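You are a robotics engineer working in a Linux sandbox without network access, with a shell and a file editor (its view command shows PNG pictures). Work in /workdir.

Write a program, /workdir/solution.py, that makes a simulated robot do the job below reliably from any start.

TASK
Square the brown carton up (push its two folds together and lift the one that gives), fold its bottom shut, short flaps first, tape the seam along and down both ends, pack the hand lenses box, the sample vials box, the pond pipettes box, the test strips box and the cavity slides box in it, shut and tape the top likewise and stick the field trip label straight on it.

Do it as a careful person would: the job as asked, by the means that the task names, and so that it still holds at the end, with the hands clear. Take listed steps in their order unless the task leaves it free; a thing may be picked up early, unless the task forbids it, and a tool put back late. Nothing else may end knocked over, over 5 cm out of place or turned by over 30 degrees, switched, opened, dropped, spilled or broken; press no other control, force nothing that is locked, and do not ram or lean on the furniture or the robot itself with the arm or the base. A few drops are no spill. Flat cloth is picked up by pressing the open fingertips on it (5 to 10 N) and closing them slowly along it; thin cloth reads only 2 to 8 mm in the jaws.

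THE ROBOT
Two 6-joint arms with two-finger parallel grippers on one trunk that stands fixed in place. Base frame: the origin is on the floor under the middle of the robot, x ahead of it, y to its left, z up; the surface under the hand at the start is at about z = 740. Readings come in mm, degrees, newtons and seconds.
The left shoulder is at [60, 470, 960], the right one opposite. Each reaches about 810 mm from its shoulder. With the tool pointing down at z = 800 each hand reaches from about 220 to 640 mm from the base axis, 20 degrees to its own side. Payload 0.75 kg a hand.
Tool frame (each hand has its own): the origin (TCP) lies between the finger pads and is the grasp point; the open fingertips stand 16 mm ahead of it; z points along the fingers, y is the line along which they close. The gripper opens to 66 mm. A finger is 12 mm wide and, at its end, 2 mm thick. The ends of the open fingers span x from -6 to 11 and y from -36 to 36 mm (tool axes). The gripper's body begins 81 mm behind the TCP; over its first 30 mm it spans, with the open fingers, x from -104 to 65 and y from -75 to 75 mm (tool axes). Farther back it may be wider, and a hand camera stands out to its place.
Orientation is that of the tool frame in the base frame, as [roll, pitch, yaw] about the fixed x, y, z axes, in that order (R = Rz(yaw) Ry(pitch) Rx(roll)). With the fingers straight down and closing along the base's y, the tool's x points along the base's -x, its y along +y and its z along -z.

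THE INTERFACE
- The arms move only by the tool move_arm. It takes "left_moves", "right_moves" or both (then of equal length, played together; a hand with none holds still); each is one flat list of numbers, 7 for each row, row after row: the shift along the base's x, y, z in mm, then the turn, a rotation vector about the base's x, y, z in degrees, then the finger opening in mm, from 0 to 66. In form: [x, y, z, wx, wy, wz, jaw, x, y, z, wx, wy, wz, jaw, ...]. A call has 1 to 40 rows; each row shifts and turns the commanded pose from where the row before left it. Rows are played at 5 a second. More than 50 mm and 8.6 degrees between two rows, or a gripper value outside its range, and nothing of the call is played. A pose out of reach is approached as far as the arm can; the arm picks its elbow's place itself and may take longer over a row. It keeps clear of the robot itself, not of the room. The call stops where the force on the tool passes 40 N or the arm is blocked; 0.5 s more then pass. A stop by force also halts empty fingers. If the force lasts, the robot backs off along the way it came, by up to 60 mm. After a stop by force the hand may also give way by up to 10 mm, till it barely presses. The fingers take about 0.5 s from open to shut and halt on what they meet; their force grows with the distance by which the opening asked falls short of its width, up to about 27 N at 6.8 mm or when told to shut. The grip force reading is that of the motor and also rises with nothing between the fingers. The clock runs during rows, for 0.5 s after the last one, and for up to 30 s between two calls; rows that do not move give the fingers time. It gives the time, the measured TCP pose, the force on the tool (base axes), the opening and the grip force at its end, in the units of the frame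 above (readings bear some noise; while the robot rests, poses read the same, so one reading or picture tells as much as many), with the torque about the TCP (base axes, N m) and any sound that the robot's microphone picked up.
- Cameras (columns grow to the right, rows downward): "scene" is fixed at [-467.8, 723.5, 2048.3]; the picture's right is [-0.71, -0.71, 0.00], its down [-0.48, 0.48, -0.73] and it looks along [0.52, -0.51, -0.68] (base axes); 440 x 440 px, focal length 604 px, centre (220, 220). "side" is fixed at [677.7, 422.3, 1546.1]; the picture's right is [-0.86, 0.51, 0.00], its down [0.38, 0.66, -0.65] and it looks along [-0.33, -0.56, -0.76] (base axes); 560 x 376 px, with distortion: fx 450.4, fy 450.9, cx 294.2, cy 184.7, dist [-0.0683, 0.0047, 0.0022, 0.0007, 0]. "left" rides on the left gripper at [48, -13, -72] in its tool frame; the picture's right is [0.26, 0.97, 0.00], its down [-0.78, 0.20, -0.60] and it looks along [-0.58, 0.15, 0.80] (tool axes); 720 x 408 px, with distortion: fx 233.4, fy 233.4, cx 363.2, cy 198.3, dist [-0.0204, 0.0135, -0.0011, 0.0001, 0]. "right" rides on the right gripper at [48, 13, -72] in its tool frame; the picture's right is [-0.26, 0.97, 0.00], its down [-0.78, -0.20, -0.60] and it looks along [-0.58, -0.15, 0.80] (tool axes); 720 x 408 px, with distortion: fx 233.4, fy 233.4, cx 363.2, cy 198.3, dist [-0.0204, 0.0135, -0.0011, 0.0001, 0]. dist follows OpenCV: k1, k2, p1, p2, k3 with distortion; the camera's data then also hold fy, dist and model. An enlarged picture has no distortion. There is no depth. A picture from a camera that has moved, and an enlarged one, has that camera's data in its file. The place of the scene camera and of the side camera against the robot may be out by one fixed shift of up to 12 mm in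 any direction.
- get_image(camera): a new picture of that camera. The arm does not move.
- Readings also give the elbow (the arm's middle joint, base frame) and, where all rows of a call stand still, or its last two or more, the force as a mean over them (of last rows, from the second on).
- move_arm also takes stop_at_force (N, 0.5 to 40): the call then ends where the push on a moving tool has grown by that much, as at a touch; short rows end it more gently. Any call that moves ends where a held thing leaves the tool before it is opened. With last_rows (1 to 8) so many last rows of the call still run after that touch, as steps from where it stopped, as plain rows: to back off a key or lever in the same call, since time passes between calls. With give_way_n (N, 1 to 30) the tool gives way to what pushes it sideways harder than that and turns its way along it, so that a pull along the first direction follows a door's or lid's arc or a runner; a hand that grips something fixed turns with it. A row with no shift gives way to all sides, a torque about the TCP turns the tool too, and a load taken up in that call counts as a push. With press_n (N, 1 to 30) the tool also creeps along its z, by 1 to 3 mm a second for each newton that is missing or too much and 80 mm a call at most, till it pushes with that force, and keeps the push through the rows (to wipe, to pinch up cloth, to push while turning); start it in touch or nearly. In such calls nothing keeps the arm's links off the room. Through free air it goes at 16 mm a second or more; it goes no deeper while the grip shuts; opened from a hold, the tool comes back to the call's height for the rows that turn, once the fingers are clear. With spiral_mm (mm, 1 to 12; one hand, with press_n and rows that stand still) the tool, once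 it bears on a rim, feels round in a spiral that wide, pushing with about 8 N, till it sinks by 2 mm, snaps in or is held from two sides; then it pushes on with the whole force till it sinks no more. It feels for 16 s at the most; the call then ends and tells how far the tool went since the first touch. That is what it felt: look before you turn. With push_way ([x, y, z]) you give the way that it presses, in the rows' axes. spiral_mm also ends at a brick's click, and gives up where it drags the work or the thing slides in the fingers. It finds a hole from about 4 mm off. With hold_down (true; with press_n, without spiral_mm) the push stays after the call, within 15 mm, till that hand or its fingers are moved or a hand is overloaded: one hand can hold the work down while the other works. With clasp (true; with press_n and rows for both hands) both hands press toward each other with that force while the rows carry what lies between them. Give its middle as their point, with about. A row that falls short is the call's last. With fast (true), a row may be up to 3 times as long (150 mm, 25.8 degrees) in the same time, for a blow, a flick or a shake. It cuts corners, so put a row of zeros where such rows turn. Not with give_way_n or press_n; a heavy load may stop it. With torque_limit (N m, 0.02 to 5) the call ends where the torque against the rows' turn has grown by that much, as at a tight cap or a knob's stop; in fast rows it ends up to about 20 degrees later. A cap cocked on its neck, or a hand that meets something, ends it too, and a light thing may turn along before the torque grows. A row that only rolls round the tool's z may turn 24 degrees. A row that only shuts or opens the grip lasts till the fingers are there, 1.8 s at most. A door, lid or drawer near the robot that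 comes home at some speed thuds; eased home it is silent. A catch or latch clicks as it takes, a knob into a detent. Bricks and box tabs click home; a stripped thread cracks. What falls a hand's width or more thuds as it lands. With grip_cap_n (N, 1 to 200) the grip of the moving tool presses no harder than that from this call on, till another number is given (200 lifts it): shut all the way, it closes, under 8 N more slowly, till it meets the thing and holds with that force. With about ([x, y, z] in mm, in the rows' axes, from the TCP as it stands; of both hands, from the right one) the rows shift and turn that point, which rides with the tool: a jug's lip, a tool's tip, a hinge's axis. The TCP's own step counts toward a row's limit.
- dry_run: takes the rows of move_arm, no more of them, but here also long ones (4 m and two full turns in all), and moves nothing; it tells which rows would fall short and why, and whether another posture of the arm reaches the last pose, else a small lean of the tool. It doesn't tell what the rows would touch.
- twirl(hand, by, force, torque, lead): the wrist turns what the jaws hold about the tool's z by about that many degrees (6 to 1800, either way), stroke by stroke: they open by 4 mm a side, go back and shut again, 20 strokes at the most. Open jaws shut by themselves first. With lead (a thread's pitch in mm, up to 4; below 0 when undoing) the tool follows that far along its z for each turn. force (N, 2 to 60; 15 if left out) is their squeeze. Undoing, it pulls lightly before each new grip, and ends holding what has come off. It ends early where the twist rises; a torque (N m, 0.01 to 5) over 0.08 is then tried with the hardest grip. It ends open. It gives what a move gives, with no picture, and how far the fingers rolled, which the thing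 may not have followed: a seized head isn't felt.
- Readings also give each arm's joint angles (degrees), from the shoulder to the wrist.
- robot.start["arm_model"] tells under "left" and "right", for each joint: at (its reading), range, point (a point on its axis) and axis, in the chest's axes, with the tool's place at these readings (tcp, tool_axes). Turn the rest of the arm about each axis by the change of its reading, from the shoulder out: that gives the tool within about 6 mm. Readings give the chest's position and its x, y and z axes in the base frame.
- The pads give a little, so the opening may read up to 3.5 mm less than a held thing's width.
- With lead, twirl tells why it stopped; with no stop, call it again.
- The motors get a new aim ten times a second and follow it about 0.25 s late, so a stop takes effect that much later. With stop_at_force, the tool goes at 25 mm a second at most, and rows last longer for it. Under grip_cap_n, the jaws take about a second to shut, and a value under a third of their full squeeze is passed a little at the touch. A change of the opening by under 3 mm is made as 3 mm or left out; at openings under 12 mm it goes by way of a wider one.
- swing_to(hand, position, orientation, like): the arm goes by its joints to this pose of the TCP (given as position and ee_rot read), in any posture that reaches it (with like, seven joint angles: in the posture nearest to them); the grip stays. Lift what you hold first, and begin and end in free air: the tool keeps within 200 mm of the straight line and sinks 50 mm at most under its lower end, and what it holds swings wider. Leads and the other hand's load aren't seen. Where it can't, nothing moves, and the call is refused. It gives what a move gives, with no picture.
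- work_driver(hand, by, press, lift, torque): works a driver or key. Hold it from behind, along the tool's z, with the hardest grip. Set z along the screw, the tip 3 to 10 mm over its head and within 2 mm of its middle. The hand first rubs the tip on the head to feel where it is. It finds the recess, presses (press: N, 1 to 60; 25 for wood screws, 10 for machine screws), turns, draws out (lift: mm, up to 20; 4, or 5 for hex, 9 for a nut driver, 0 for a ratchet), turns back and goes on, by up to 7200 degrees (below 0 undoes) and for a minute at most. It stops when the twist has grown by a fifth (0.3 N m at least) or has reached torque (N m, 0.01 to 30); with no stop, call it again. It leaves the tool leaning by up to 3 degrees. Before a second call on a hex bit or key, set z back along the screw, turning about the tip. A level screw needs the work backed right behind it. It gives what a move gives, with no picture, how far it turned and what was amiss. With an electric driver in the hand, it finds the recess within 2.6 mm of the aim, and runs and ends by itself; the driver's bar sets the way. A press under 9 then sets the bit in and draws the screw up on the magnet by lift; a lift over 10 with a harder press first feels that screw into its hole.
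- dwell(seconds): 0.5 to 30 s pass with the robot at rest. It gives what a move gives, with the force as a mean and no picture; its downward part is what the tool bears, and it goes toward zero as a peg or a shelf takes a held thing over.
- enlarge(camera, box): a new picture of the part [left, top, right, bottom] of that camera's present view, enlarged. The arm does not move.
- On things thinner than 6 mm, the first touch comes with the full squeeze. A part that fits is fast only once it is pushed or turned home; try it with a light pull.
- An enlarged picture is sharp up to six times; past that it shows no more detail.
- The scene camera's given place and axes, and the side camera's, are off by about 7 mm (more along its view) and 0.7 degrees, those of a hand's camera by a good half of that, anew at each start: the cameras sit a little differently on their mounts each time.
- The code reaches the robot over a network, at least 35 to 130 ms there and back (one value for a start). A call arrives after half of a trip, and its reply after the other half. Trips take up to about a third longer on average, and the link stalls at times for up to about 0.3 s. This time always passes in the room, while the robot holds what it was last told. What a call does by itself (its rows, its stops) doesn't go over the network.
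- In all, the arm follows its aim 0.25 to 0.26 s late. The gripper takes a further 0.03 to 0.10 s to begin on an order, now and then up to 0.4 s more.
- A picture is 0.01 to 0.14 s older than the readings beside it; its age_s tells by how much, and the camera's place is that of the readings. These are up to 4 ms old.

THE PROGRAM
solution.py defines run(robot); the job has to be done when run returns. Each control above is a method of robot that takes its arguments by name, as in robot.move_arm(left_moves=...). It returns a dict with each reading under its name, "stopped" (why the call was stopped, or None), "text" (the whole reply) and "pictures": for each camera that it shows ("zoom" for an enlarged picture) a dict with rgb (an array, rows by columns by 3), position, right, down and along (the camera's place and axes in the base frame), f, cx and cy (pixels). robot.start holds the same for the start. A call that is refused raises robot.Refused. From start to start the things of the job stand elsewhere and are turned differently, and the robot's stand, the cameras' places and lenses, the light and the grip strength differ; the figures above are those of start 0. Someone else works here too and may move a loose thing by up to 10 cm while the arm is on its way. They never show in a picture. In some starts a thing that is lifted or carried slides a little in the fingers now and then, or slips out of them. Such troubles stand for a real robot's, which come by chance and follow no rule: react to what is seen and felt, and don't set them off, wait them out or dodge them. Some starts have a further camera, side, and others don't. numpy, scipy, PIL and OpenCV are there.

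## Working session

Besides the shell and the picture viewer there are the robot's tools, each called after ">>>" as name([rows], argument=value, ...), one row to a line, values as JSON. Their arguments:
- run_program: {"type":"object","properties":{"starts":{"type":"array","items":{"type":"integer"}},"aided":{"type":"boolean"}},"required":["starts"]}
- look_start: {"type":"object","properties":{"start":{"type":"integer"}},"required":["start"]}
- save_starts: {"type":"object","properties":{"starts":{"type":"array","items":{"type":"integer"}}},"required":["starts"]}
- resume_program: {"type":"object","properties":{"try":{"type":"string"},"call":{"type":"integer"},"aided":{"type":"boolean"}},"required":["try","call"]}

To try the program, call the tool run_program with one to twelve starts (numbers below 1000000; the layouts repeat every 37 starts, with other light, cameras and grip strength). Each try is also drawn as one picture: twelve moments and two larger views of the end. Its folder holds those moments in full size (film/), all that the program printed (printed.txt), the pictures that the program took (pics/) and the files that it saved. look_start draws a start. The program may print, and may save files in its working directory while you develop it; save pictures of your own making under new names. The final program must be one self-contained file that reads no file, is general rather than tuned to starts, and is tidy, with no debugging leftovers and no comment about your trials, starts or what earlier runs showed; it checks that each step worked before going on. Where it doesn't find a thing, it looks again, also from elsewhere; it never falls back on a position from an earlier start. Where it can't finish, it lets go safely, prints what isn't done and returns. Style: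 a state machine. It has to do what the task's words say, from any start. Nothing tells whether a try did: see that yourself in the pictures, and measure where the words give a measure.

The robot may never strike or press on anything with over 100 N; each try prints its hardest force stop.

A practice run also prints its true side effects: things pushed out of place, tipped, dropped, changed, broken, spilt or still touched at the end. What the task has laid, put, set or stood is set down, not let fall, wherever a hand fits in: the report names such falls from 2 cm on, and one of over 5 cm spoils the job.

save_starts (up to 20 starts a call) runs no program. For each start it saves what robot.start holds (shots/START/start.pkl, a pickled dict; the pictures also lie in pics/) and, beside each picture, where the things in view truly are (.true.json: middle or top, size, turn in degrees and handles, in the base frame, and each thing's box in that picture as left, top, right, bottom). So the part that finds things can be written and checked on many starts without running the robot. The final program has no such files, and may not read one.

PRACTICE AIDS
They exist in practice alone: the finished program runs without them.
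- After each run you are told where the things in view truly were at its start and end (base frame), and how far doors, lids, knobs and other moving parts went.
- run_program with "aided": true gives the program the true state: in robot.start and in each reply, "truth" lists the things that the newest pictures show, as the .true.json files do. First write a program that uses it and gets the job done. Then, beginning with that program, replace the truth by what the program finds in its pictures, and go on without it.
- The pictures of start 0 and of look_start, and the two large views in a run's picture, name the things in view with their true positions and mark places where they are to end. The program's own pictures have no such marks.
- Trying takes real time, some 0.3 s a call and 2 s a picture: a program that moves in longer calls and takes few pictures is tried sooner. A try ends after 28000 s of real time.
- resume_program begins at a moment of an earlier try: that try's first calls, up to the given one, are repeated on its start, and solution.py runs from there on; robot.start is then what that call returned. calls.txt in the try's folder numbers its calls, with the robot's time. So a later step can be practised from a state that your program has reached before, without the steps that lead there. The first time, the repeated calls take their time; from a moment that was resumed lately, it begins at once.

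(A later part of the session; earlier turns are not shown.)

```bash
cd /workdir && cat src/head.py src/kin.py src/rig.py
```

```text
"""Sets up a carton, packs five boxes in it, tapes it shut and labels it."""
import collections
import contextlib
import itertools
import re

import cv2
import numpy as np
from scipy.spatial.transform import Rotation

X, Y, Z = np.eye(3)
SIDE = {"left": -1.0, "right": 1.0}
SHOULDER = {"left": np.array([60.0, 470.0, 960.0]), "right": np.array([60.0, -470.0, 960.0])}
UPPER_ARM, FOREARM, HAND = np.array([59.55, 0.0, 300.0]), 300.0, 199.8
JOINT_LOW = np.array([-175.0, -104.0, 2.0, -175.0, -105.0, -175.0])
JOINT_HIGH = np.array([175.0, 70.0, 178.0, 175.0, 126.0, 175.0])


def vec(*values):
    return np.array(values, float)


def unit(v):
    return np.asarray(v, float) / np.linalg.norm(v)


def rot(axis, degrees):
    return from_rotvec(unit(axis) * degrees)


def rotvec(matrix):
    return np.degrees(Rotation.from_matrix(matrix).as_rotvec())


def from_rotvec(degrees):
    return cv2.Rodrigues(np.radians(np.asarray(degrees, float)))[0]


def pose(matrix=None, position=(0, 0, 0)):
    T = np.eye(4)
    if matrix is not None:
        T[:3, :3] = matrix
    T[:3, 3] = position
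    return T


def apply(T, points):
    return np.asarray(points, float) @ T[:3, :3].T + T[:3, 3]


def inverse(T):
    return pose(T[:3, :3].T, -T[:3, :3].T @ T[:3, 3])


def frame(z, x=None, y=None):
    """Axes with the given z and with x (or y) as near as can be to the given one."""
    z = unit(z)
    if x is None:
        x = np.cross(y, z)
    x = unit(x - z * np.dot(x, z))
    return np.column_stack([x, np.cross(z, x), z])


def heading(yaw, dip=0.0):
    a, d = np.radians(yaw), np.radians(dip)
    return vec(np.cos(a) * np.cos(d), np.sin(a) * np.cos(d), -np.sin(d))


def wrap(degrees, period=360.0):
    return (degrees + period / 2) % period - period / 2


def forward(hand, q):
    """Tool pose, elbow and wrist for six joint angles."""
    s = SIDE[hand]
    R = rot(Z, s * q[0]) @ rot(Y, q[1])
    elbow = SHOULDER[hand] + R @ UPPER_ARM
    R = R @ rot(Y, q[2])
    wrist = elbow + R[:, 2] * FOREARM
    R = R @ rot(Z, s * q[3]) @ rot(Y, q[4]) @ rot(Z, s * q[5])
    return pose(R, wrist + R[:, 2] * HAND), elbow, wrist


def postures(hand, T):
    """The joint angles, elbow up, that give this tool pose, whatever the joints' ranges."""
    s = SIDE[hand]
    w = T[:3, 3] - T[:3, 2] * HAND - SHOULDER[hand]
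    upper, span = np.linalg.norm(UPPER_ARM), np.linalg.norm(w)
    c = (span ** 2 - upper ** 2 - FOREARM ** 2) / (2 * upper * FOREARM)
    if abs(c) >= 1:
        return []
    bend = np.arccos(c)
    offset = np.arctan2(UPPER_ARM[0], UPPER_ARM[2])
    lean = np.arctan2(np.hypot(w[0], w[1]), w[2]) - np.arctan2(FOREARM * np.sin(bend), upper + FOREARM * c)
    q0, q1, q2 = np.degrees([np.arctan2(w[1], w[0]), lean - offset, bend + offset])
    M = (rot(Z, q0) @ rot(Y, q1 + q2)).T @ T[:3, :3]
    found = []
    for k in (1, -1):
        q4 = np.degrees(np.arctan2(k * np.hypot(M[0, 2], M[1, 2]), M[2, 2]))
        q3 = np.degrees(np.arctan2(k * M[1, 2], k * M[0, 2]))
        q5 = np.degrees(np.arctan2(k * M[2, 1], -k * M[2, 0]))
        found.append(vec(s * q0, q1, q2, s * q3, q4, s * q5))
    return found


def joint_margin(q):
    return min(np.min(q - JOINT_LOW), np.min(JOINT_HIGH - q), q[2] - 26.0, q[4] - 6.0)


def nearest_posture(hand, T, like):
    """The joint angles for T that go on from the angles `like`, or None if T is too far."""
    found = [like + wrap(q - like) for q in postures(hand, T)]
    return min(found, key=lambda q: np.abs(q - like).sum()) if found else None


def blend(A, B, t):
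    turn = from_rotvec(rotvec(B[:3, :3] @ A[:3, :3].T) * t)
    return pose(turn @ A[:3, :3], A[:3, 3] * (1 - t) + B[:3, 3] * t)


def gap(A, B):
    """Distance (mm) and angle (degrees) between two poses."""
    return np.linalg.norm(B[:3, 3] - A[:3, 3]), np.linalg.norm(rotvec(B[:3, :3] @ A[:3, :3].T))


def shifted(T, by):
    return pose(T[:3, :3], T[:3, 3] + by)


def aimed(yaw, dip=90.0, roll=0.0):
    """Tool axes that head `yaw` and dip below level; with no roll the hand camera is underneath."""
    return frame(heading(yaw, dip), x=-heading(yaw, dip - 90)) @ rot(Z, roll)


def placed(axes, point, at):
    """The pose with these axes that has its own `point` at the place `at`."""
    return pose(axes, np.asarray(at, float) - axes @ np.asarray(point, float))


def yaw_of(T):
    return np.degrees(np.arctan2(T[1, 0], T[0, 0]))


def bearing(hand, point):
    """The heading from a shoulder to a point."""
    x, y = point[:2] - SHOULDER[hand][:2]
    return np.degrees(np.arctan2(y, x))


def follow(hand, poses, q):
    """Joint angles through a list of poses, going on from q; None if one is too far."""
    track = []
    for T in poses:
        q = nearest_posture(hand, T, q)
        if q is None:
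            return None
        track.append(q)
    return track


def best_posture(hand, poses):
    """The joint angles for the first of these poses, and the degrees that the joints keep to spare through all."""
    fine = poses[:1] + [blend(A, B, t) for A, B in zip(poses, poses[1:]) for t in (0.5, 1.0)]
    found = postures(hand, poses[0])
    track = follow(hand, fine, found[0]) if found else None
    return (found[0], min(map(joint_margin, track))) if track else (None, -np.inf)


def sag(hand, q):
    """How far each joint hangs below its command under the arm's own weight (degrees)."""
    T, elbow, wrist = forward(hand, q)
    s, top = SIDE[hand], SHOULDER[hand]
    across, forearm = rot(Z, s * q[0])[:, 1], unit(wrist - elbow)
    masses = [(0.8, top + 0.7 * (elbow - top)), (0.73, elbow + 187 * forearm), (0.67, wrist + 82 * T[:3, 2])]

    def torque(axis, point, first):
        return sum(axis @ np.cross(at - point, -0.00981 * mass * Z) for mass, at in masses[first:])

    pitch = rot(forearm, s * q[3]) @ across
    return vec(0, 0.13 * torque(across, top, 0), 0.14 * torque(across, elbow, 1),
               0.7 * torque(s * forearm, wrist, 2), 0.2 * torque(pitch, wrist, 2), 0)


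GIVE = vec(0.72, 0.21, 0.18, 0.7, 0.3, 1.0)


def loaded(hand, T, *pushes):
    """The pose to command so that the soft arm stands at T while it exerts these forces, each at its point."""
    found = postures(hand, T)
    if not found:
        return T
    q = found[0]
    nudged = [forward(hand, q + d)[0] @ inverse(T) for d in np.eye(6) * 0.01]
    torques = sum(np.array([np.dot(apply(N, point) - point, force) for N in nudged]) for force, point in pushes)
    return forward(hand, q + GIVE * np.degrees(torques) / 10)[0]


HANDS = ("left", "right")
OPEN, SHUT = 66.0, 0.0
TIP = 16.0
TABLE = 740.0
LONGEST_ROW = 47.0, 8.2
FRICTION = vec(0.14, 0.75, 0.35, 0.22, 0.2, 0.17)


class Trouble(Exception):
    """A step has not worked."""


class Arm:
    """One arm: what its motors read, and where it truly is once its offsets are known."""

    def __init__(self, hand, reply):
        self.hand = hand
        self.offsets = np.zeros(6)
        self.mount = np.eye(4)
        self.jaw = OPEN
        self.update(reply)
        self.restart()

    def update(self, reply):
        turn = Rotation.from_euler("xyz", reply[self.hand + "_ee_rot"], degrees=True).as_matrix()
        self.read = pose(turn, reply[self.hand + "_position"])
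        rough = np.delete(np.array(reply[self.hand + "_joint angles"], float), 2)
        fine = nearest_posture(self.hand, self.read, rough)
        self.read_joints = fine if fine is not None and np.abs(fine - rough).max() < 0.3 else rough
        self.force = np.array(reply[self.hand + "_force"], float)
        self.width = reply[self.hand + "_grip_width"]
        self.squeeze = reply[self.hand + "_gripper_force"]

    def restart(self):
        """Takes the place where the arm stands as its command."""
        self.lead = np.zeros(6)
        self.aim = self.read_joints.copy()
        self.sent = self.aim - sag(self.hand, self.aim)
        self.told = forward(self.hand, self.sent)[0]

    def row_to(self, q):
        """The row that takes the command to these joint angles, rounded as the robot rounds it."""
        T = forward(self.hand, q)[0]
        shift, turn = (T - self.told)[:3, 3].round(1), rotvec(T[:3, :3] @ self.told[:3, :3].T).round(2)
        self.sent, self.told = q, pose(from_rotvec(turn) @ self.told[:3, :3], self.told[:3, 3] + shift)
        return [*shift.tolist(), *turn.tolist(), self.jaw]

    @property
    def joints(self):
        return self.read_joints + self.offsets

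    @property
    def pose(self):
        return forward(self.hand, self.joints)[0]

    @property
    def goal_joints(self):
        return self.aim + self.offsets

    @property
    def goal(self):
        return forward(self.hand, self.goal_joints)[0]


class Rig:
    """The robot, moved in true poses."""

    def __init__(self, robot):
        self.robot = robot
        self.arms = {hand: Arm(hand, robot.start) for hand in HANDS}
        self.left, self.right = self.arms["left"], self.arms["right"]
        self.sounds = []

    def call(self, name, **arguments):
        try:
            reply = getattr(self.robot, name)(**arguments)
        except self.robot.Refused as refusal:
            raise Trouble(f"a call was refused: {refusal}") from None
        if "left_position" in reply:
            for arm in self.arms.values():
                arm.update(reply)
        self.sounds += re.findall("[a-z]+", str(reply.get("heard", "")))
        return reply

    def play(self, tracks, **options):
        """Plays lists of joint angles, as the motors count them."""
        arms, rows = [self.arms[hand] for hand in tracks], []
        last = np.array([arm.sent for arm in arms])
        for ends in map(np.array, zip(*tracks.values())):
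            gaps = [gap(forward(hand, a)[0], forward(hand, b)[0]) for hand, a, b in zip(tracks, last, ends)]
            rows += list(np.linspace(last, ends, 2 + int(np.max(np.array(gaps) / LONGEST_ROW)))[1:])
            last = ends
        for first in range(0, len(rows), 40):
            moves = {hand + "_moves": [] for hand in tracks}
            for row in rows[first:first + 40]:
                for arm, q in zip(arms, row):
                    moves[arm.hand + "_moves"] += arm.row_to(q)
            reply = self.call("move_arm", **moves, **options)
            why = reply["stopped"] or next((str(v) for key, v in reply.items() if "out of reach" in key), None)
            if why:
                for arm in arms:
                    arm.restart()
                raise Trouble(f"a move fell short: {why}")

    def drive(self, tracks, hold=0, **options):
        """Plays lists of true joint angles, each joint commanded ahead by what its friction costs."""
        sent = {}
        for hand, track in tracks.items():
            arm, rows = self.arms[hand], []
            last = arm.goal_joints
            for q in track + [track[-1]] * hold:
                arm.lead = np.clip(arm.lead + 2 * (q - last), -FRICTION, FRICTION)
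                arm.aim, last = q - arm.offsets, q
                rows.append(arm.aim - sag(hand, q) + arm.lead)
            sent[hand] = rows
        self.play(sent, **options)

    def move(self, left=None, right=None, step=30.0, turn=6.0, jaw=None, hold=0, **options):
        """Straight moves through a pose or a list of poses for each hand, in steps of so many mm and degrees a row."""
        paths = {hand: [p] if isinstance(p, np.ndarray) else list(p)
                 for hand, p in zip(HANDS, (left, right)) if p is not None}
        for hand, opening in (jaw or {}).items():
            self.arms[hand].jaw = float(opening)
            paths.setdefault(hand, [self.arms[hand].goal])
        tracks = {hand: [self.arms[hand].goal_joints] for hand in paths}
        at = {hand: self.arms[hand].goal for hand in paths}
        for leg in range(max(len(path) for path in paths.values())):
            to = {hand: path[min(leg, len(path) - 1)] for hand, path in paths.items()}
            gaps = np.array([gap(at[hand], to[hand]) for hand in paths]) / (step, turn)
            count = max(1, int(np.ceil(gaps.max() - 1e-6)))
            for hand, track in tracks.items():
                for k in range(1, count + 1):
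                    q = nearest_posture(hand, blend(at[hand], to[hand], k / count), track[-1])
                    if q is None or np.any(q < JOINT_LOW - 3) or np.any(q > JOINT_HIGH + 3):
                        raise Trouble(f"the {hand} arm cannot reach {to[hand][:3, 3].round()}")
                    track.append(q)
            at = to
        self.drive({hand: track[1:] for hand, track in tracks.items()}, hold, **options)

    def sweep(self, ways, hold=0):
        """Moves arms by their joints through lists of true postures."""
        tracks = {hand: [self.arms[hand].goal_joints] for hand in ways}
        for ends in zip(*ways.values()):
            count = 1.0
            for (hand, track), end in zip(tracks.items(), ends):
                poses = [forward(hand, q)[0] for q in np.linspace(track[-1], end, 13)]
                gaps = np.array([gap(A, B) for A, B in zip(poses, poses[1:])]) / (38.0, 6.5)
                count = max(count, 12 * gaps.max(), np.abs(end - track[-1]).max() / 9.0)
            for track, end in zip(tracks.values(), ends):
                track += list(np.linspace(track[-1], end, int(np.ceil(count)) + 1)[1:])
        self.drive({hand: track[1:] for hand, track in tracks.items()}, hold)

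    def settle(self, *hands, tries=2, within=1.0):
        """Works off what the hands still lack of their goals."""
        for _ in range(tries):
            tracks = {}
            for hand in hands:
                arm = self.arms[hand]
                if gap(arm.pose, arm.goal)[0] > within:
                    lack = np.clip(arm.goal_joints - arm.joints, -1.5, 1.5)
                    arm.lead = arm.lead + lack
                    tracks[hand] = [arm.sent + lack]
            if not tracks:
                return
            self.play(tracks)

    def grip(self, hand, opening, rows=3, **options):
        arm = self.arms[hand]
        arm.jaw = float(opening)
        self.play({hand: [arm.sent] * rows}, **options)
        return arm.width

    def look(self, camera, box=None):
        if box is None:
            picture = self.call("get_image", camera=camera)["pictures"][camera]
        else:
            picture = self.call("enlarge", camera=camera, box=[int(v) for v in box])["pictures"]["zoom"]
        return View(picture, self.arms.get(camera))
```

```bash
cd /workdir && cat src/room.py src/model.py src/moves.py src/worker.py
```

```text
def block(T, low, high):
    """An obstacle: the box between two corners in the frame T."""
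    low, high = np.asarray(low, float), np.asarray(high, float)
    return inverse(T @ pose(None, (low + high) / 2)), (high - low) / 2


def skin(low, high, spacing=30.0):
    """Points on the faces of a box."""
    axes = [np.linspace(a, b, int(np.ceil((b - a) / spacing)) + 1) for a, b in zip(low, high)]
    points = np.array(list(itertools.product(*axes)))
    return points[(np.isclose(points, low) | np.isclose(points, high)).any(1)]


def distances(points, blocks):
    """The distance from each obstacle (rows) to each point; below zero inside one."""
    into, half = map(np.array, zip(*blocks))
    d = np.abs(into[:, :3, :3] @ points.T + into[:, :3, 3:]) - half[..., None]
    return np.sqrt((np.maximum(d, 0) ** 2).sum(1)) + np.minimum(d.max(1), 0)


def clearance(points, blocks):
    return distances(points, blocks).min()


HAND_PARTS = [((-35, -70, -105), (35, 70, -72)), ((35, -30, -85), (65, 30, -58)),
              ((-110, -25, -135), (-55, 25, -92)), ((-35, -35, -230), (35, 35, -105))]
HAND_SKIN = np.vstack([skin(*part, spacing=24.0) for part in HAND_PARTS])
FIXTURES = [block(np.eye(4), (-500, -1200, 0), (1200, 1200, TABLE)),
            block(np.eye(4), (-300, -700, 0), (183, 700, 842))]


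def hand_skin(jaw):
    """Points on a hand, in its tool frame."""
    depth = np.array([0.0, 12.0, 25.0, 45.0, 70.0])
    fingers = [(x, side * y, TIP - d) for d in depth for side in (-1, 1)
               for x in (-0.38 * d, 10 + 0.3 * d) for y in (jaw / 2, jaw / 2 + 1 + min(0.44 * d, 27))]
    return np.vstack([fingers, HAND_SKIN])


def forearm(hand, q):
    _, elbow, wrist = forward(hand, q)
    return pose(frame(wrist - elbow, x=np.cross(Z, wrist - SHOULDER[hand])), elbow)


FOREARM_PART = (-28, -28, -30), (28, 28, FOREARM)
FOREARM_SKIN = skin(*FOREARM_PART, spacing=60.0)


def arm_skin(hand, q, on_tool):
    return np.vstack([apply(forward(hand, q)[0], on_tool), apply(forearm(hand, q), FOREARM_SKIN)])


def arm_blocks(hand, q, jaw):
    T = forward(hand, q)[0]
    fingers = (-20, -jaw / 2 - 20, -72), (28, jaw / 2 + 20, TIP)
    return [block(T, *part) for part in HAND_PARTS + [fingers]] + [block(forearm(hand, q), *FOREARM_PART)]


def detours(hand, start, end):
    """Ways from one posture to another, the plainest first."""
    def raised(q, by):
        return np.clip(q - vec(0, by, 0, 0, 0, 0), JOINT_LOW + 20, JOINT_HIGH)

    def backed(q, back, up):
        T = forward(hand, q)[0]
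        other = nearest_posture(hand, shifted(T, up * Z - back * T[:3, 2]), q)
        return other if other is not None and joint_margin(other) > 0 else q

    for back, up in ((0, 0), (0, 70), (70, 20), (110, 70)):
        a, b = backed(start, back, up), backed(end, back, up)
        yield [start, a, b, end]
        for by in (10, 22, 36):
            yield [start, a, raised((a + b) / 2, by), b, end]
            yield [start, a, raised(a, by), raised(b, by), b, end]
        for by in (0, 15, 30):
            yield [start, a, raised(a, by), raised(PARKED[hand], by), raised(b, by), b, end]


def find_way(hand, start, end, on_tool, blocks):
    """Postures to pass through so that the arm keeps 25 mm from each obstacle, or less near an end that lies close to it."""
    def spare(q):
        return distances(arm_skin(hand, q, on_tool), blocks).min(1)

    ends = [(forward(hand, q)[0][:3, 3], spare(q) - 3) for q in (start, end)]

    def lack(q):
        """Zero with all the room that is needed, one with the least that will do."""
        at = forward(hand, q)[0][:3, 3]
        needed = np.minimum(*(np.minimum(room + 0.2 * np.linalg.norm(at - place), 25) for place, room in ends))
        return ((needed - spare(q)) / np.maximum(needed - 6, 3)).max()

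    best, least = None, 1.0
    for way in detours(hand, start, end):
        way, worst = [b for a, b in zip(way, way[1:]) if np.abs(b - a).max() > 0.01] or [end], -np.inf
        steps = (q for a, b in zip([start] + way, way)
                 for q in np.linspace(a, b, 2 + int(np.abs((b - a) * (1, 1, 0.8, 0.5, 0.5, 0.25)).max() / 2))[1:])
        for q in steps:
            worst = max(worst, lack(q))
            if worst >= least:
                break
        else:
            best, least = way, worst
        if least <= 0:
            break
    if best is None:
        raise Trouble(f"the {hand} hand has no free way")
    if least > 0: log("   tight way", hand, least)  # dev
    return best


PARKED = {"left": vec(15, -30, 115, 0, 80, 0), "right": vec(-5, -30, 115, 0, 80, 0)}
SURVEY = {"left": [(61, 41, 41, 0, 86, 1), (47, 35, 52, 4, 96, 57), (50, -2, 98, -3, 80, 41), (70, 5, 105, -45, 70, -8),
                   (54, 6, 102, -19, 44, -85), (19, 2, 96, -9, 79, -110), (29, 3, 90, -3, 91, -31), (21, 10, 98, 51, 100, 2),
                   (41, 10, 99, 23, 67, -32), (35, 28, 64, 30, 100, -11)],
          "right": [(-18, -9, 112, -1, 82, -8), (1, 2, 95, -4, 85, -59), (35, -1, 111, -37, 36, -90), (50, 10, 95, -45, 80, -45),
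                    (44, -21, 140, -5, 26, 8), (37, -15, 110, -2, 81, 27), (47, 26, 63, 3, 100, 18), (47, 29, 64, 0, 87, 107),
                    (33, 14, 97, 37, 71, 70), (10, 7, 101, 50, 81, 85)]}


WALL, FLAP, CARD = 91.0, 70.0, 4.0
LONG, SHORT = 210.0, 140.0
BOXES = {"hand lenses": vec(86, 52, 32), "sample vials": vec(80, 54, 34), "pond pipettes": vec(104, 38, 28),
         "test strips": vec(78, 40, 26), "cavity slides": vec(82, 32, 22)}
PACKING = {"hand lenses": (-41, 0, 6), "sample vials": (30, 0, 6), "pond pipettes": (-1, -4, 39),
           "test strips": (-53, -16, 38), "cavity slides": (48, -16, 40)}
GUN_PARTS = [((-153, -30, -14), (-15, -6, 14)), ((-16, -50, -29), (93, 63, 29)), ((90, -63, -29), (154, -10, 29))]
GUN_SKIN = np.vstack([skin(*part) for part in GUN_PARTS])
GUN_GRIP, GUN_ROLLER, GUN_NOSE = vec(-78, -18, 0), vec(142, -51, 1), vec(154, 0, -29)
GUN_MASS_AT, GUN_WEIGHT, ROLLER_RADIUS = vec(15, -5, 0), 6.0, 12.0
ROLLER_END, ROLLER_TOP = LONG / 2 + CARD + ROLLER_RADIUS, CARD / 2 + ROLLER_RADIUS
FINGERTIP = vec(5, 0, 16.5)
PINCH = vec(5, 0, 12)
LABEL_HALF, LABEL_BEND, LABEL_PINCH = vec(32, 50, 0.2), vec(0, -17, 0), vec(0, -37, 0)
MAT = TABLE + 1.0
SIDES = ("front", "right", "back", "left")


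class Carton:
    """The carton: u runs along its front wall, v toward its top flaps, w toward its back wall."""

    ROLL = {"lying": 0.0, "bottom up": -90.0, "upright": 90.0}

    def __init__(self, stance, x, y, yaw, opening=90.0, bottom=(0, 0, 0, 0), top=(0, 0, 0, 0)):
        self.stance, self.x, self.y, self.yaw, self.opening = stance, x, y, yaw, opening
        self.flaps = {"bottom": np.array(bottom, float), "top": np.array(top, float)}

    def but(self, **changes):
        return Carton(**{**dict(stance=self.stance, x=self.x, y=self.y, yaw=self.yaw, opening=self.opening),
                         **self.flaps, **changes})

    def with_flaps(self, angles):
        return self.but(**{self.end: angles})

    @property
    def end(self):
        """Which end is the upper one."""
        return "top" if self.stance == "upright" else "bottom"

    @property
    def order(self):
        """Which of the upper flaps are the near, the far, the left and the right one."""
        return [2, 0, 3, 1] if self.stance == "upright" else [0, 2, 3, 1]

    @property
    def upper(self):
        return dict(zip(("near", "far", "left", "right"), self.flaps[self.end][self.order]))

    def folded(self, **angles):
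        """The carton with some of its upper flaps at other angles."""
        return self.with_flaps(np.array(list({**self.upper, **angles}.values()))[np.argsort(self.order)])

    @property
    def pose(self):
        """The frame in the middle of the four walls."""
        height = {"lying": CARD + SHORT / 2 * np.sin(np.radians(self.opening)),
                  "bottom up": WALL / 2 + FLAP + 2, "upright": WALL / 2 + 2}[self.stance]
        return pose(rot(Z, self.yaw) @ rot(X, self.ROLL[self.stance]), (self.x, self.y, MAT + height))

    @property
    def rim(self):
        """The level frame between the hinges of the upper long flaps: x along the seam, y away from the robot."""
        return pose(rot(Z, self.yaw), self.pose[:3, 3] + Z * WALL / 2)

    @property
    def foot(self):
        """The level frame under the middle of the front wall of the lying carton."""
        return pose(rot(Z, self.yaw), vec(self.x, self.y, MAT)) @ pose(None, -X * self.slant[0] / 2)

    @property
    def slant(self):
        return rot(Y, -self.opening) @ X * SHORT

    def panels(self):
        """Each wall and flap by name, as a frame and two corners of a box in it."""
        corner, C, panels = -(X * LONG + self.slant) / 2, self.pose, {}
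        for k, (side, edge) in enumerate(zip(SIDES, (X * LONG, self.slant, -X * LONG, -self.slant))):
            along, half = unit(edge), np.linalg.norm(edge) / 2
            W = C @ pose(np.column_stack([along, Y, np.cross(along, Y)]), corner + edge / 2)
            reach = WALL / 2 - CARD * (k % 2)
            panels[side] = W, (-half, -reach, -CARD), (half, reach, 0)
            for end, sign in (("bottom", -1), ("top", 1)):
                hinge = W @ pose(rot(X, sign * self.flaps[end][k]), (0, sign * reach, -CARD / 2))
                panels[side, end] = (hinge, (3 - half, min(0, sign * FLAP), -CARD / 2),
                                     (half - 3, max(0, sign * FLAP), CARD / 2))
            corner = corner + edge
        return panels

    def corners(self):
        return np.vstack([apply(T, list(itertools.product(*zip(low, high)))) for T, low, high in self.panels().values()])

    def blocks(self):
        """The carton as obstacles: the walls with all between them, and each flap."""
        half = vec(LONG + abs(self.slant[0]), WALL, self.slant[2]) / 2 + (CARD, 0, CARD)
        flaps = [block(T, np.subtract(low, 2), np.add(high, 2)) for name, (T, low, high) in self.panels().items() if name not in SIDES]
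        return [block(self.pose, -half, half)] + flaps


BOX_GRIP_N, GUN_SWING_N, FULL_GRIP_N, LABEL_JAW = 12, 15, 200, 32.0


def pushing(hand, T, force, point=FINGERTIP):
    """The command with which the hand stands at T and exerts this force at a point of its tool frame."""
    return loaded(hand, T, (np.asarray(force, float), apply(T, point)))


def on_flat_carton(F, z=0.0, force=0.0):
    """The open right fingertips, upright on the middle of the flat carton whose foot frame is F."""
    return pushing("right", F @ placed(frame(-Z, x=-Y), FINGERTIP, (82, 0, 2 * CARD + 2 + z)), -force * Z)


def chisel(hand, F, u, z, force=(0, 0, 0)):
    """A fingertip set against a fold of the lying carton, whose foot frame is F."""
    axes, tip = (aimed(0, 55, -90), FINGERTIP) if hand == "left" else (aimed(180, 55, 90), FINGERTIP - Y * OPEN / 2)
    return pushing(hand, F @ placed(axes, tip, (u, -25, z)), F[:3, :3] @ force, tip)


def raised_fold(F, angle, push=0.0, bend=0.0, off=0.0):
    """The right fingertip in the fold that gives, at this angle of the end wall, pushing toward the other fold."""
    out, onward = rot(Y, -angle) @ X, rot(Y, -angle) @ Z
    u, _, z = vec(LONG / 2, 0, CARD) + out * (SHORT + off)
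    toward = -unit(X * LONG + out * SHORT) if not bend else -out
    return chisel("right", F, u, z, toward * push + onward * bend)


def clasp(hand, C, grip, dip=0.0, force=0.0, off=0.0):
    """Both fingertips on an end wall of the carton, whose middle frame is C; grip is their place and roll."""
    v, w, roll = grip
    inward = -SIDE[hand] * X
    axes = rot(Z, SIDE[hand] * dip) @ frame(inward, x=Y * roll)
    T = C @ placed(axes, FINGERTIP, vec(0, v, w) - inward * (LONG / 2 + CARD + off))
    return pushing(hand, T, C[:3, :3] @ inward * force)


def on_flap_top(B, angle, radius=50.0):
    """The right jaws round the free edge of the upper left short flap; B is the rim frame."""
    return B @ pose(rot(Y, angle), (-LONG / 2 - 2, 0, -CARD)) @ placed(frame(-Z, x=-Y), FINGERTIP, (0, 0, radius))


def on_left_flap(B, angle, off=0.0, force=0.0):
    """The left fingertips on the outer face of the upper left short flap."""
    flap = rot(Y, angle)
    at = vec(-LONG / 2 - 2, 0, -CARD) + flap @ vec(-2 - off, 0, 46)
    axes = aimed(0, np.interp(angle, [-50, 0, 90], [15, 25, 42]))
    return pushing("left", B @ placed(axes, FINGERTIP, at), B[:3, :3] @ flap @ X * force)


def wedge(B, u, z, force=(0, 0, 0), w=19.0, lean=5.0):
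    """The open right fingers, upright between the short flaps, with the right tip at this place."""
    tip = FINGERTIP - Y * OPEN / 2
    return pushing("right", B @ placed(rot(X, -lean) @ frame(-Z, x=-Y), tip, (u, w, z)), B[:3, :3] @ force, tip)


def on_right_flap(B, angle, w, off=0.0, force=0.0):
    """The right tip of the wedge on the upper right short flap: on its free edge while that leans outward."""
    flap = rot(Y, -angle)
    point = vec(2 + off, 0, FLAP if angle < 0 else FLAP - 16)
    u, _, z = vec(LONG / 2 + 2, 0, -CARD - 18 * (angle < 0)) + flap @ point
    return wedge(B, u, z, rot(Y, -max(angle, 0)) @ X * -force, w)


def on_near_flap(B, angle, off=0.0, force=0.0):
    """The edge of the left fingers on the outer face of the near long flap."""
    flap, edge = rot(X, -angle), FINGERTIP + 5 * X
    at = vec(0, -SHORT / 2 - 2, 0) + flap @ vec(-50, -2 - off, 58)
    return pushing("left", B @ placed(frame(heading(0, 45), x=Y), edge, at), B[:3, :3] @ flap @ Y * force, edge)


def on_long_flap(hand, B, angle, u=84.0, radius=52.0):
    """The jaws round the side edge of an upper long flap: the left hand's is the near one, the right hand's the far one."""
    hinge = B @ pose(rot(Z, 90 - 90 * SIDE[hand])) @ pose(rot(X, angle), (0, SHORT / 2 + 2, 0))
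    return hinge @ placed(aimed(180, 15, 180), FINGERTIP, (u, 0, radius))


def holding_down(B, w, z=0.0, force=(0, 0, 0)):
    """The shut left fingers, lying flat on the shut flaps: across the seam as squarely as the arm can, or beside it."""
    u, yaws, dip = (-2, range(70, 49, -1), 22.5) if w > 0 else (-25, [28], 20)
    poses = [B @ placed(aimed(yaw, dip, 90), FINGERTIP, (u, w, CARD / 2 + 25 - dip + z)) for yaw in yaws]
    T = next((T for T in poses if best_posture("left", [T])[1] > 8), poses[-1])
    return pushing("left", T, B[:3, :3] @ force, vec(5, 0, -25))


def bracing(B, off=0.0, z=0.0, force=0.0):
    """The shut left fingers against the middle of the left wall."""
    T = B @ placed(aimed(0, 22), FINGERTIP, (-LONG / 2 - CARD - off, 0, z - 36))
    return pushing("left", T, B[:3, :3] @ X * force)


def gun_in_hand(swing, pitch=0.0, twist=0.0, along=0.0, across=0.0):
    """The gun's pose in the tool frame: with a swing of -90 as it is picked up, with none along the fingers."""
    axes = frame(-Z, x=-X) @ rot(Z, pitch) @ rot(X, twist)
    return pose(rot(Y, 90 + swing), PINCH) @ placed(axes, GUN_GRIP - (along, 0, 12 + across), (0, 0, 0))


def gun_on_seam(B, u, z, rake):
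    """The gun with its roller's middle at this place in the plane of the seam and its handle `rake` above level."""
    return B @ placed(frame(Y, x=rot(Y, -rake) @ -X), GUN_ROLLER, (u, 0, z))


def holding_gun(G, hold, force):
    """The hand that has the gun at G while its roller exerts this force; the gun gives a little in the jaws."""
    roller, middle, pivot = apply(G, [GUN_ROLLER, GUN_MASS_AT, GUN_GRIP])
    torque = G[:3, 2] @ (np.cross(roller - pivot, -force) + np.cross(middle - pivot, -GUN_WEIGHT * Z)) / 1000
    pitch = np.sign(torque) * np.interp(abs(torque), [0, 0.55, 0.85, 2.0], [0, 2.0, 5.8, 6.5])
    return G @ pose(None, GUN_GRIP) @ pose(rot(Z, -pitch)) @ pose(None, -GUN_GRIP) @ inverse(hold)


def carrying_gun(G, hold, force):
    """The command that brings the soft arm to that pose."""
    roller, middle = apply(G, [GUN_ROLLER, GUN_MASS_AT])
    return loaded("right", holding_gun(G, hold, force), (GUN_WEIGHT * Z, middle), (force, roller))


def lifting_gun(G, angle, lean=0.0, lift=0.0, back=0.0):
    """The right hand on the handle of the gun that lies at G, raised about its nose by this angle and then lifted."""
    T = G @ inverse(gun_in_hand(-90))
    pinch = apply(G @ pose(rot(Y, angle), GUN_NOSE), apply(inverse(G) @ T, PINCH) - GUN_NOSE)
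    return placed(rot(G[:3, 1], -lean) @ T[:3, :3], PINCH, pinch + lift * Z - back * G[:3, 0])


def in_flap(B, side, angle, force=0.0, lift=0.0):
    """A fingertip on the inner face of an upper flap that leans outward by this angle; the hand and its command."""
    hand, out, hinge, axes = {"left": ("left", -X, (-LONG / 2, 0, -CARD), aimed(10, 65)),
                              "right": ("right", X, (LONG / 2, 0, -CARD), aimed(170, 65)),
                              "near": ("left", -Y, (-25, -SHORT / 2, 0), aimed(35, 58)),
                              "far": ("right", Y, (-25, SHORT / 2, 0), aimed(200, 70))}[side]
    flap = rot(np.cross(Z, out), angle)
    return pushing(hand, B @ placed(axes, FINGERTIP, hinge + flap @ Z * 48 + Z * lift), B[:3, :3] @ flap @ out * force)


def box_grips(size, upright=False):
    """Ways to take a box, the plainest first: the tool in the box's frame before and after the jaws have squared it."""
    def tool(twist, tip, lean, turn):
        axes = rot(Z, twist) @ rot(Y, lean) @ rot(X, tip) @ frame(-Z, x=X) @ rot(Z, turn)
        return placed(axes, FINGERTIP, (0, 0, size[2] / 2 - 14))

    ways = itertools.product((0, -12, 12, -24, 24), (0, -7, 7, -14, 14), (0, -15, 15, -30, 30, -42, 42), (0, 180))
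    for twist, tip, lean, turn in sorted(ways, key=lambda w: abs(w[0]) / 6 + abs(w[1]) / 4 + abs(w[2]) / 15):
        if upright and (tip or lean) or size[1] / np.cos(np.radians(twist)) + abs(twist) / 5 > 59:
            continue
        yield tool(twist, tip, lean, turn), tool(0, 0, lean, turn)


def box_pushes(T, size):
    """Ways of the shut left fingers that turn the box at T by a push on a long side, the shortest turn first."""
    out = heading(bearing("left", T[:3, 3]))
    across = T[:3, 1] * np.sign(T[:3, 1] @ out)
    farther = T[:3, 0] * np.sign(T[:3, 0] @ out)
    for most, along, dip, swerve in itertools.product((65, 35), (farther, -farther), (55, 47, 40), (0, 18, -18)):
        pivot, axis = T[:3, 3] - 0.2 * size[0] * along, np.cross(along, across)
        arm = (0.7 * size[0] - 14) * along - size[1] / 2 * across
        angle = np.clip(np.degrees(np.arccos(along @ out)) - 20, 20, most)
        tips = [pivot + arm - 16 * across + 50 * Z, pivot + arm - 16 * across]
        tips += [pivot + rot(axis, a) @ arm for a in np.linspace(0, angle, 5)]
        yield [placed(aimed(bearing("left", at) + swerve, dip, 90), FINGERTIP, at) for at in tips + [tips[-1] - 15 * out + 50 * Z]]


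def packed(B, name):
    """The place of a box in the carton whose rim frame is B."""
    u, w, floor = PACKING[name]
    return B @ pose(rot(Z, 90), (u, w, floor - WALL + BOXES[name][2] / 2))


def label_grips():
    """Ways to pinch the label's free end, the plainest first: how far that is bent up, and the tool in its frame."""
    ways = itertools.product((30, 38, 46, 54, 62), (0, 15, -15, 30, -30, 45, -45), (90, -90))
    for dip, swerve, roll in sorted(ways, key=lambda way: abs(way[0] - 44) / 8 + abs(way[1]) / 12):
        yield dip, placed(aimed(90 + swerve, 0, roll), FINGERTIP, LABEL_PINCH)


def label_place(B, hand, w):
    """Where the label is to lie, with its pinched end toward this hand's side; B is the rim frame."""
    return B @ pose(rot(Z, 90 * SIDE[hand]), (0, w, CARD / 2 + 0.5))


def round_label(L, grip, back=0.0):
    """The open jaws round the free end of the label at L."""
    return placed(holding_label(L, grip)[:3, :3], FINGERTIP + back * Z, apply(L, LABEL_PINCH))


def holding_label(L, grip, height=0.0, back=0.0):
    """The hand on the bent-up end of the label, whose bend is so high over its place L and whose far end over its own."""
    dip, pinch = grip
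    length = LABEL_HALF[1] - LABEL_BEND[1]
    drawn = length - np.sqrt(length ** 2 - min(height, length * np.sin(np.radians(dip + 6))) ** 2)
    return L @ placed(rot(X, -dip), LABEL_BEND, LABEL_BEND + (0, drawn - back, height)) @ pinch


def on_label(hand, L, y, z=0.0, force=0.0):
    """The shut fingers on the middle line of the label at L, coming from this hand's side."""
    T = placed(aimed(bearing(hand, L[:3, 3]) + 10 * SIDE[hand], 46, 90), FINGERTIP, apply(L, (0, y, z + 1)))
    return pushing(hand, T, -force * Z)


def lookouts(hand, point):
    """Poses from which a hand's camera has a point in sight beside the fingers."""
    for turn, dip, far in ((0, 60, 260), (30, 80, 260), (-30, 45, 300), (0, 40, 380)):
        yield placed(aimed(bearing(hand, point) + turn, dip), (-40, 0, far), point)


def facing_end_wall(hand, B):
    """The hand with its camera on the end wall of its own side and on the seam."""
    return B @ pose(rot(Z, 90 - 90 * SIDE[hand])) @ placed(aimed(180, 48), (48, 13 * SIDE[hand], -72), (260, 0, 70))


OTHER = dict(zip(HANDS, HANDS[::-1]))
FEEDER = (-62, -27, -80), (62, 96, 1)


class Worker:
    """Knows where the things are, looks for them, and moves the arms among them."""

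    def __init__(self, rig, eyes):
        self.rig, self.eyes = rig, eyes
        self.carton, self.boxes, self.gun, self.label, self.edge = None, {}, None, None, None
        self.load, self.exits, self.busy = {}, {}, set()

    def box_blocks(self, *left_out):
        return [block(T, -BOXES[name] / 2, BOXES[name] / 2) for name, T in self.boxes.items() if name not in left_out]

    def things(self, *left_out):
        """The fixed and the loose things as obstacles."""
        blocks = FIXTURES + self.box_blocks(*left_out)
        if self.carton and "carton" not in left_out:
            blocks += self.carton.blocks()
        if self.gun is not None and "gun" not in left_out:
            blocks += [block(self.gun, *part) for part in GUN_PARTS]
        if self.label is not None:
            blocks.append(block(self.label, *FEEDER))
            if "label" not in left_out:
                blocks += moved(LABEL_WHOLE, self.label)
        return blocks

    def go(self, hand, joints, jaw=None, without=()):
        arm, other = self.rig.arms[hand], self.rig.arms[OTHER[hand]]
        blocks = self.things(*without) + arm_blocks(other.hand, other.joints, other.width)
        on_tool = np.vstack([hand_skin(max(arm.width, jaw or 0)), self.load.get(hand, np.zeros((0, 3)))])
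        way = find_way(hand, arm.goal_joints, joints, on_tool, blocks)
        arm.jaw = arm.jaw if jaw is None else float(jaw)
        self.rig.sweep({hand: way})

    def begin(self, hand, poses, jaw=None, without=()):
        """Brings a hand through free air to the first of these poses, in a posture that serves for all of them."""
        joints, spare = best_posture(hand, poses)
        if spare < -2:
            raise Trouble(f"the {hand} arm cannot reach {poses[0][:3, 3].round()}")
        self.go(hand, joints, jaw, without)

    def park(self, *hands):
        for hand in hands:
            if np.abs(self.rig.arms[hand].goal_joints - PARKED[hand]).max() > 3:
                self.go(hand, PARKED[hand])

    def look_out(self, hand, T):
        """Brings a hand to a pose that keeps well clear of everything, if it does."""
        joints, spare = best_posture(hand, [T])
        other = self.rig.arms[OTHER[hand]]
        blocks = self.things() + arm_blocks(other.hand, other.joints, other.width)
        if spare < 3 or clearance(arm_skin(hand, joints, hand_skin(OPEN)), blocks) < 40:
            return False
        with contextlib.suppress(Trouble):
            self.go(hand, joints, OPEN)
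            return True
        return False

    def find(self, name, finder, point, size, fresh=True):
        """What a finder makes of pictures from here or, failing that, from elsewhere."""
        if fresh:
            self.eyes.glance(point, size)
        found = finder()
        nearer = sorted(set(HANDS) - self.busy, key=lambda hand: np.linalg.norm(point - SHOULDER[hand]))
        outlooks = [(hand, T, point) for pair in zip(*(lookouts(hand, point) for hand in nearer)) for hand, T in zip(nearer, pair)]
        outlooks += [(hand, T, at) for hand in nearer for y in (150, 480) for at in [vec(420, SIDE[hand] * y, TABLE)]
                     for T in itertools.islice(lookouts(hand, at), 0, None, 3)]
        for hand, T, at in outlooks:
            if found is None and self.look_out(hand, T):
                log("   lookout", name, hand)  # dev
                self.eyes.glance(at, size + 300, keep=True)
                found = finder()
        if found is None:
            raise Trouble(f"the {name} is not to be seen")
        return found

    def find_carton(self, guess, **doubts):
        self.carton = guess
        self.carton = self.find("carton", lambda: self.eyes.carton(guess, **doubts), guess.pose[:3, 3], 480)

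    def measure_carton(self, guess=None, **doubts):
        """Measures the carton as well as can be while the hands stay where they are; gives its rim frame."""
        guess = guess or self.carton
        self.eyes.glance(guess.pose[:3, 3], 480)
        found = self.eyes.carton(guess, doubt=5.0, **doubts)
        if not (found or self.eyes.carton(guess, share=0.3, doubt=20.0, **doubts)):
            raise Trouble("the carton does not show where it should")
        self.carton = found or guess
        return self.carton.rim

    def confirm_carton(self, **doubts):
        """Looks again before the hands touch the carton; gives its rim frame."""
        distance, turn = gap(self.carton.rim, self.measure_carton(**doubts))
        if distance > 14 or turn > 6:
            raise Trouble("the carton is not where it was")
        return self.carton.rim

    def find_box(self, name, fresh=True):
        guess = self.boxes.get(name)
        hiding = self.carton.blocks() + self.box_blocks(name)
        point = vec(400, 150, TABLE) if guess is None else guess[:3, 3]
        self.boxes[name] = self.find(name + " box", lambda: self.eyes.box(name, guess, hiding), point, 260, fresh)

    def find_level(self, kind, guess, fresh=True):
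        point = np.append(np.mean(ANYWHERE[kind], axis=0), TABLE) if guess is None else guess[:3, 3]
        return self.find(kind, lambda: self.eyes.level_thing(kind, guess), point, {"gun": 400, "label": 200}[kind], fresh)

    def leave(self, hand):
        """Takes a hand out of the work by the way that was noted when it went in: jaw openings, each with its poses."""
        for jaw, poses in self.exits.pop(hand, ()):
            if jaw != self.rig.arms[hand].jaw:
                self.rig.grip(hand, jaw)
            self.rig.move(**{hand: poses}, step=10)

    def draw_back(self, hand):
        """Opens a hand a little and takes it away from the work: back along its fingers, unless they lie flat, and up."""
        arm = self.rig.arms[hand]
        with contextlib.suppress(Trouble):
            self.leave(hand)
        if arm.jaw < 10 and arm.width > 1:
            with contextlib.suppress(Trouble):
                self.rig.grip(hand, min(arm.width + 14, OPEN), grip_cap_n=FULL_GRIP_N)
        flat = arm.width < 1 and arm.pose[2, 2] > -0.55
        for shift in (40 * Z if flat else 10 * Z - 50 * arm.pose[:3, 2], 70 * Z):
            if clearance(apply(arm.pose, hand_skin(arm.width)), self.things()) < 40:
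                with contextlib.suppress(Trouble):
                    self.rig.move(**{hand: [arm.pose, shifted(arm.pose, shift)]}, step=12)
        arm.restart()
```

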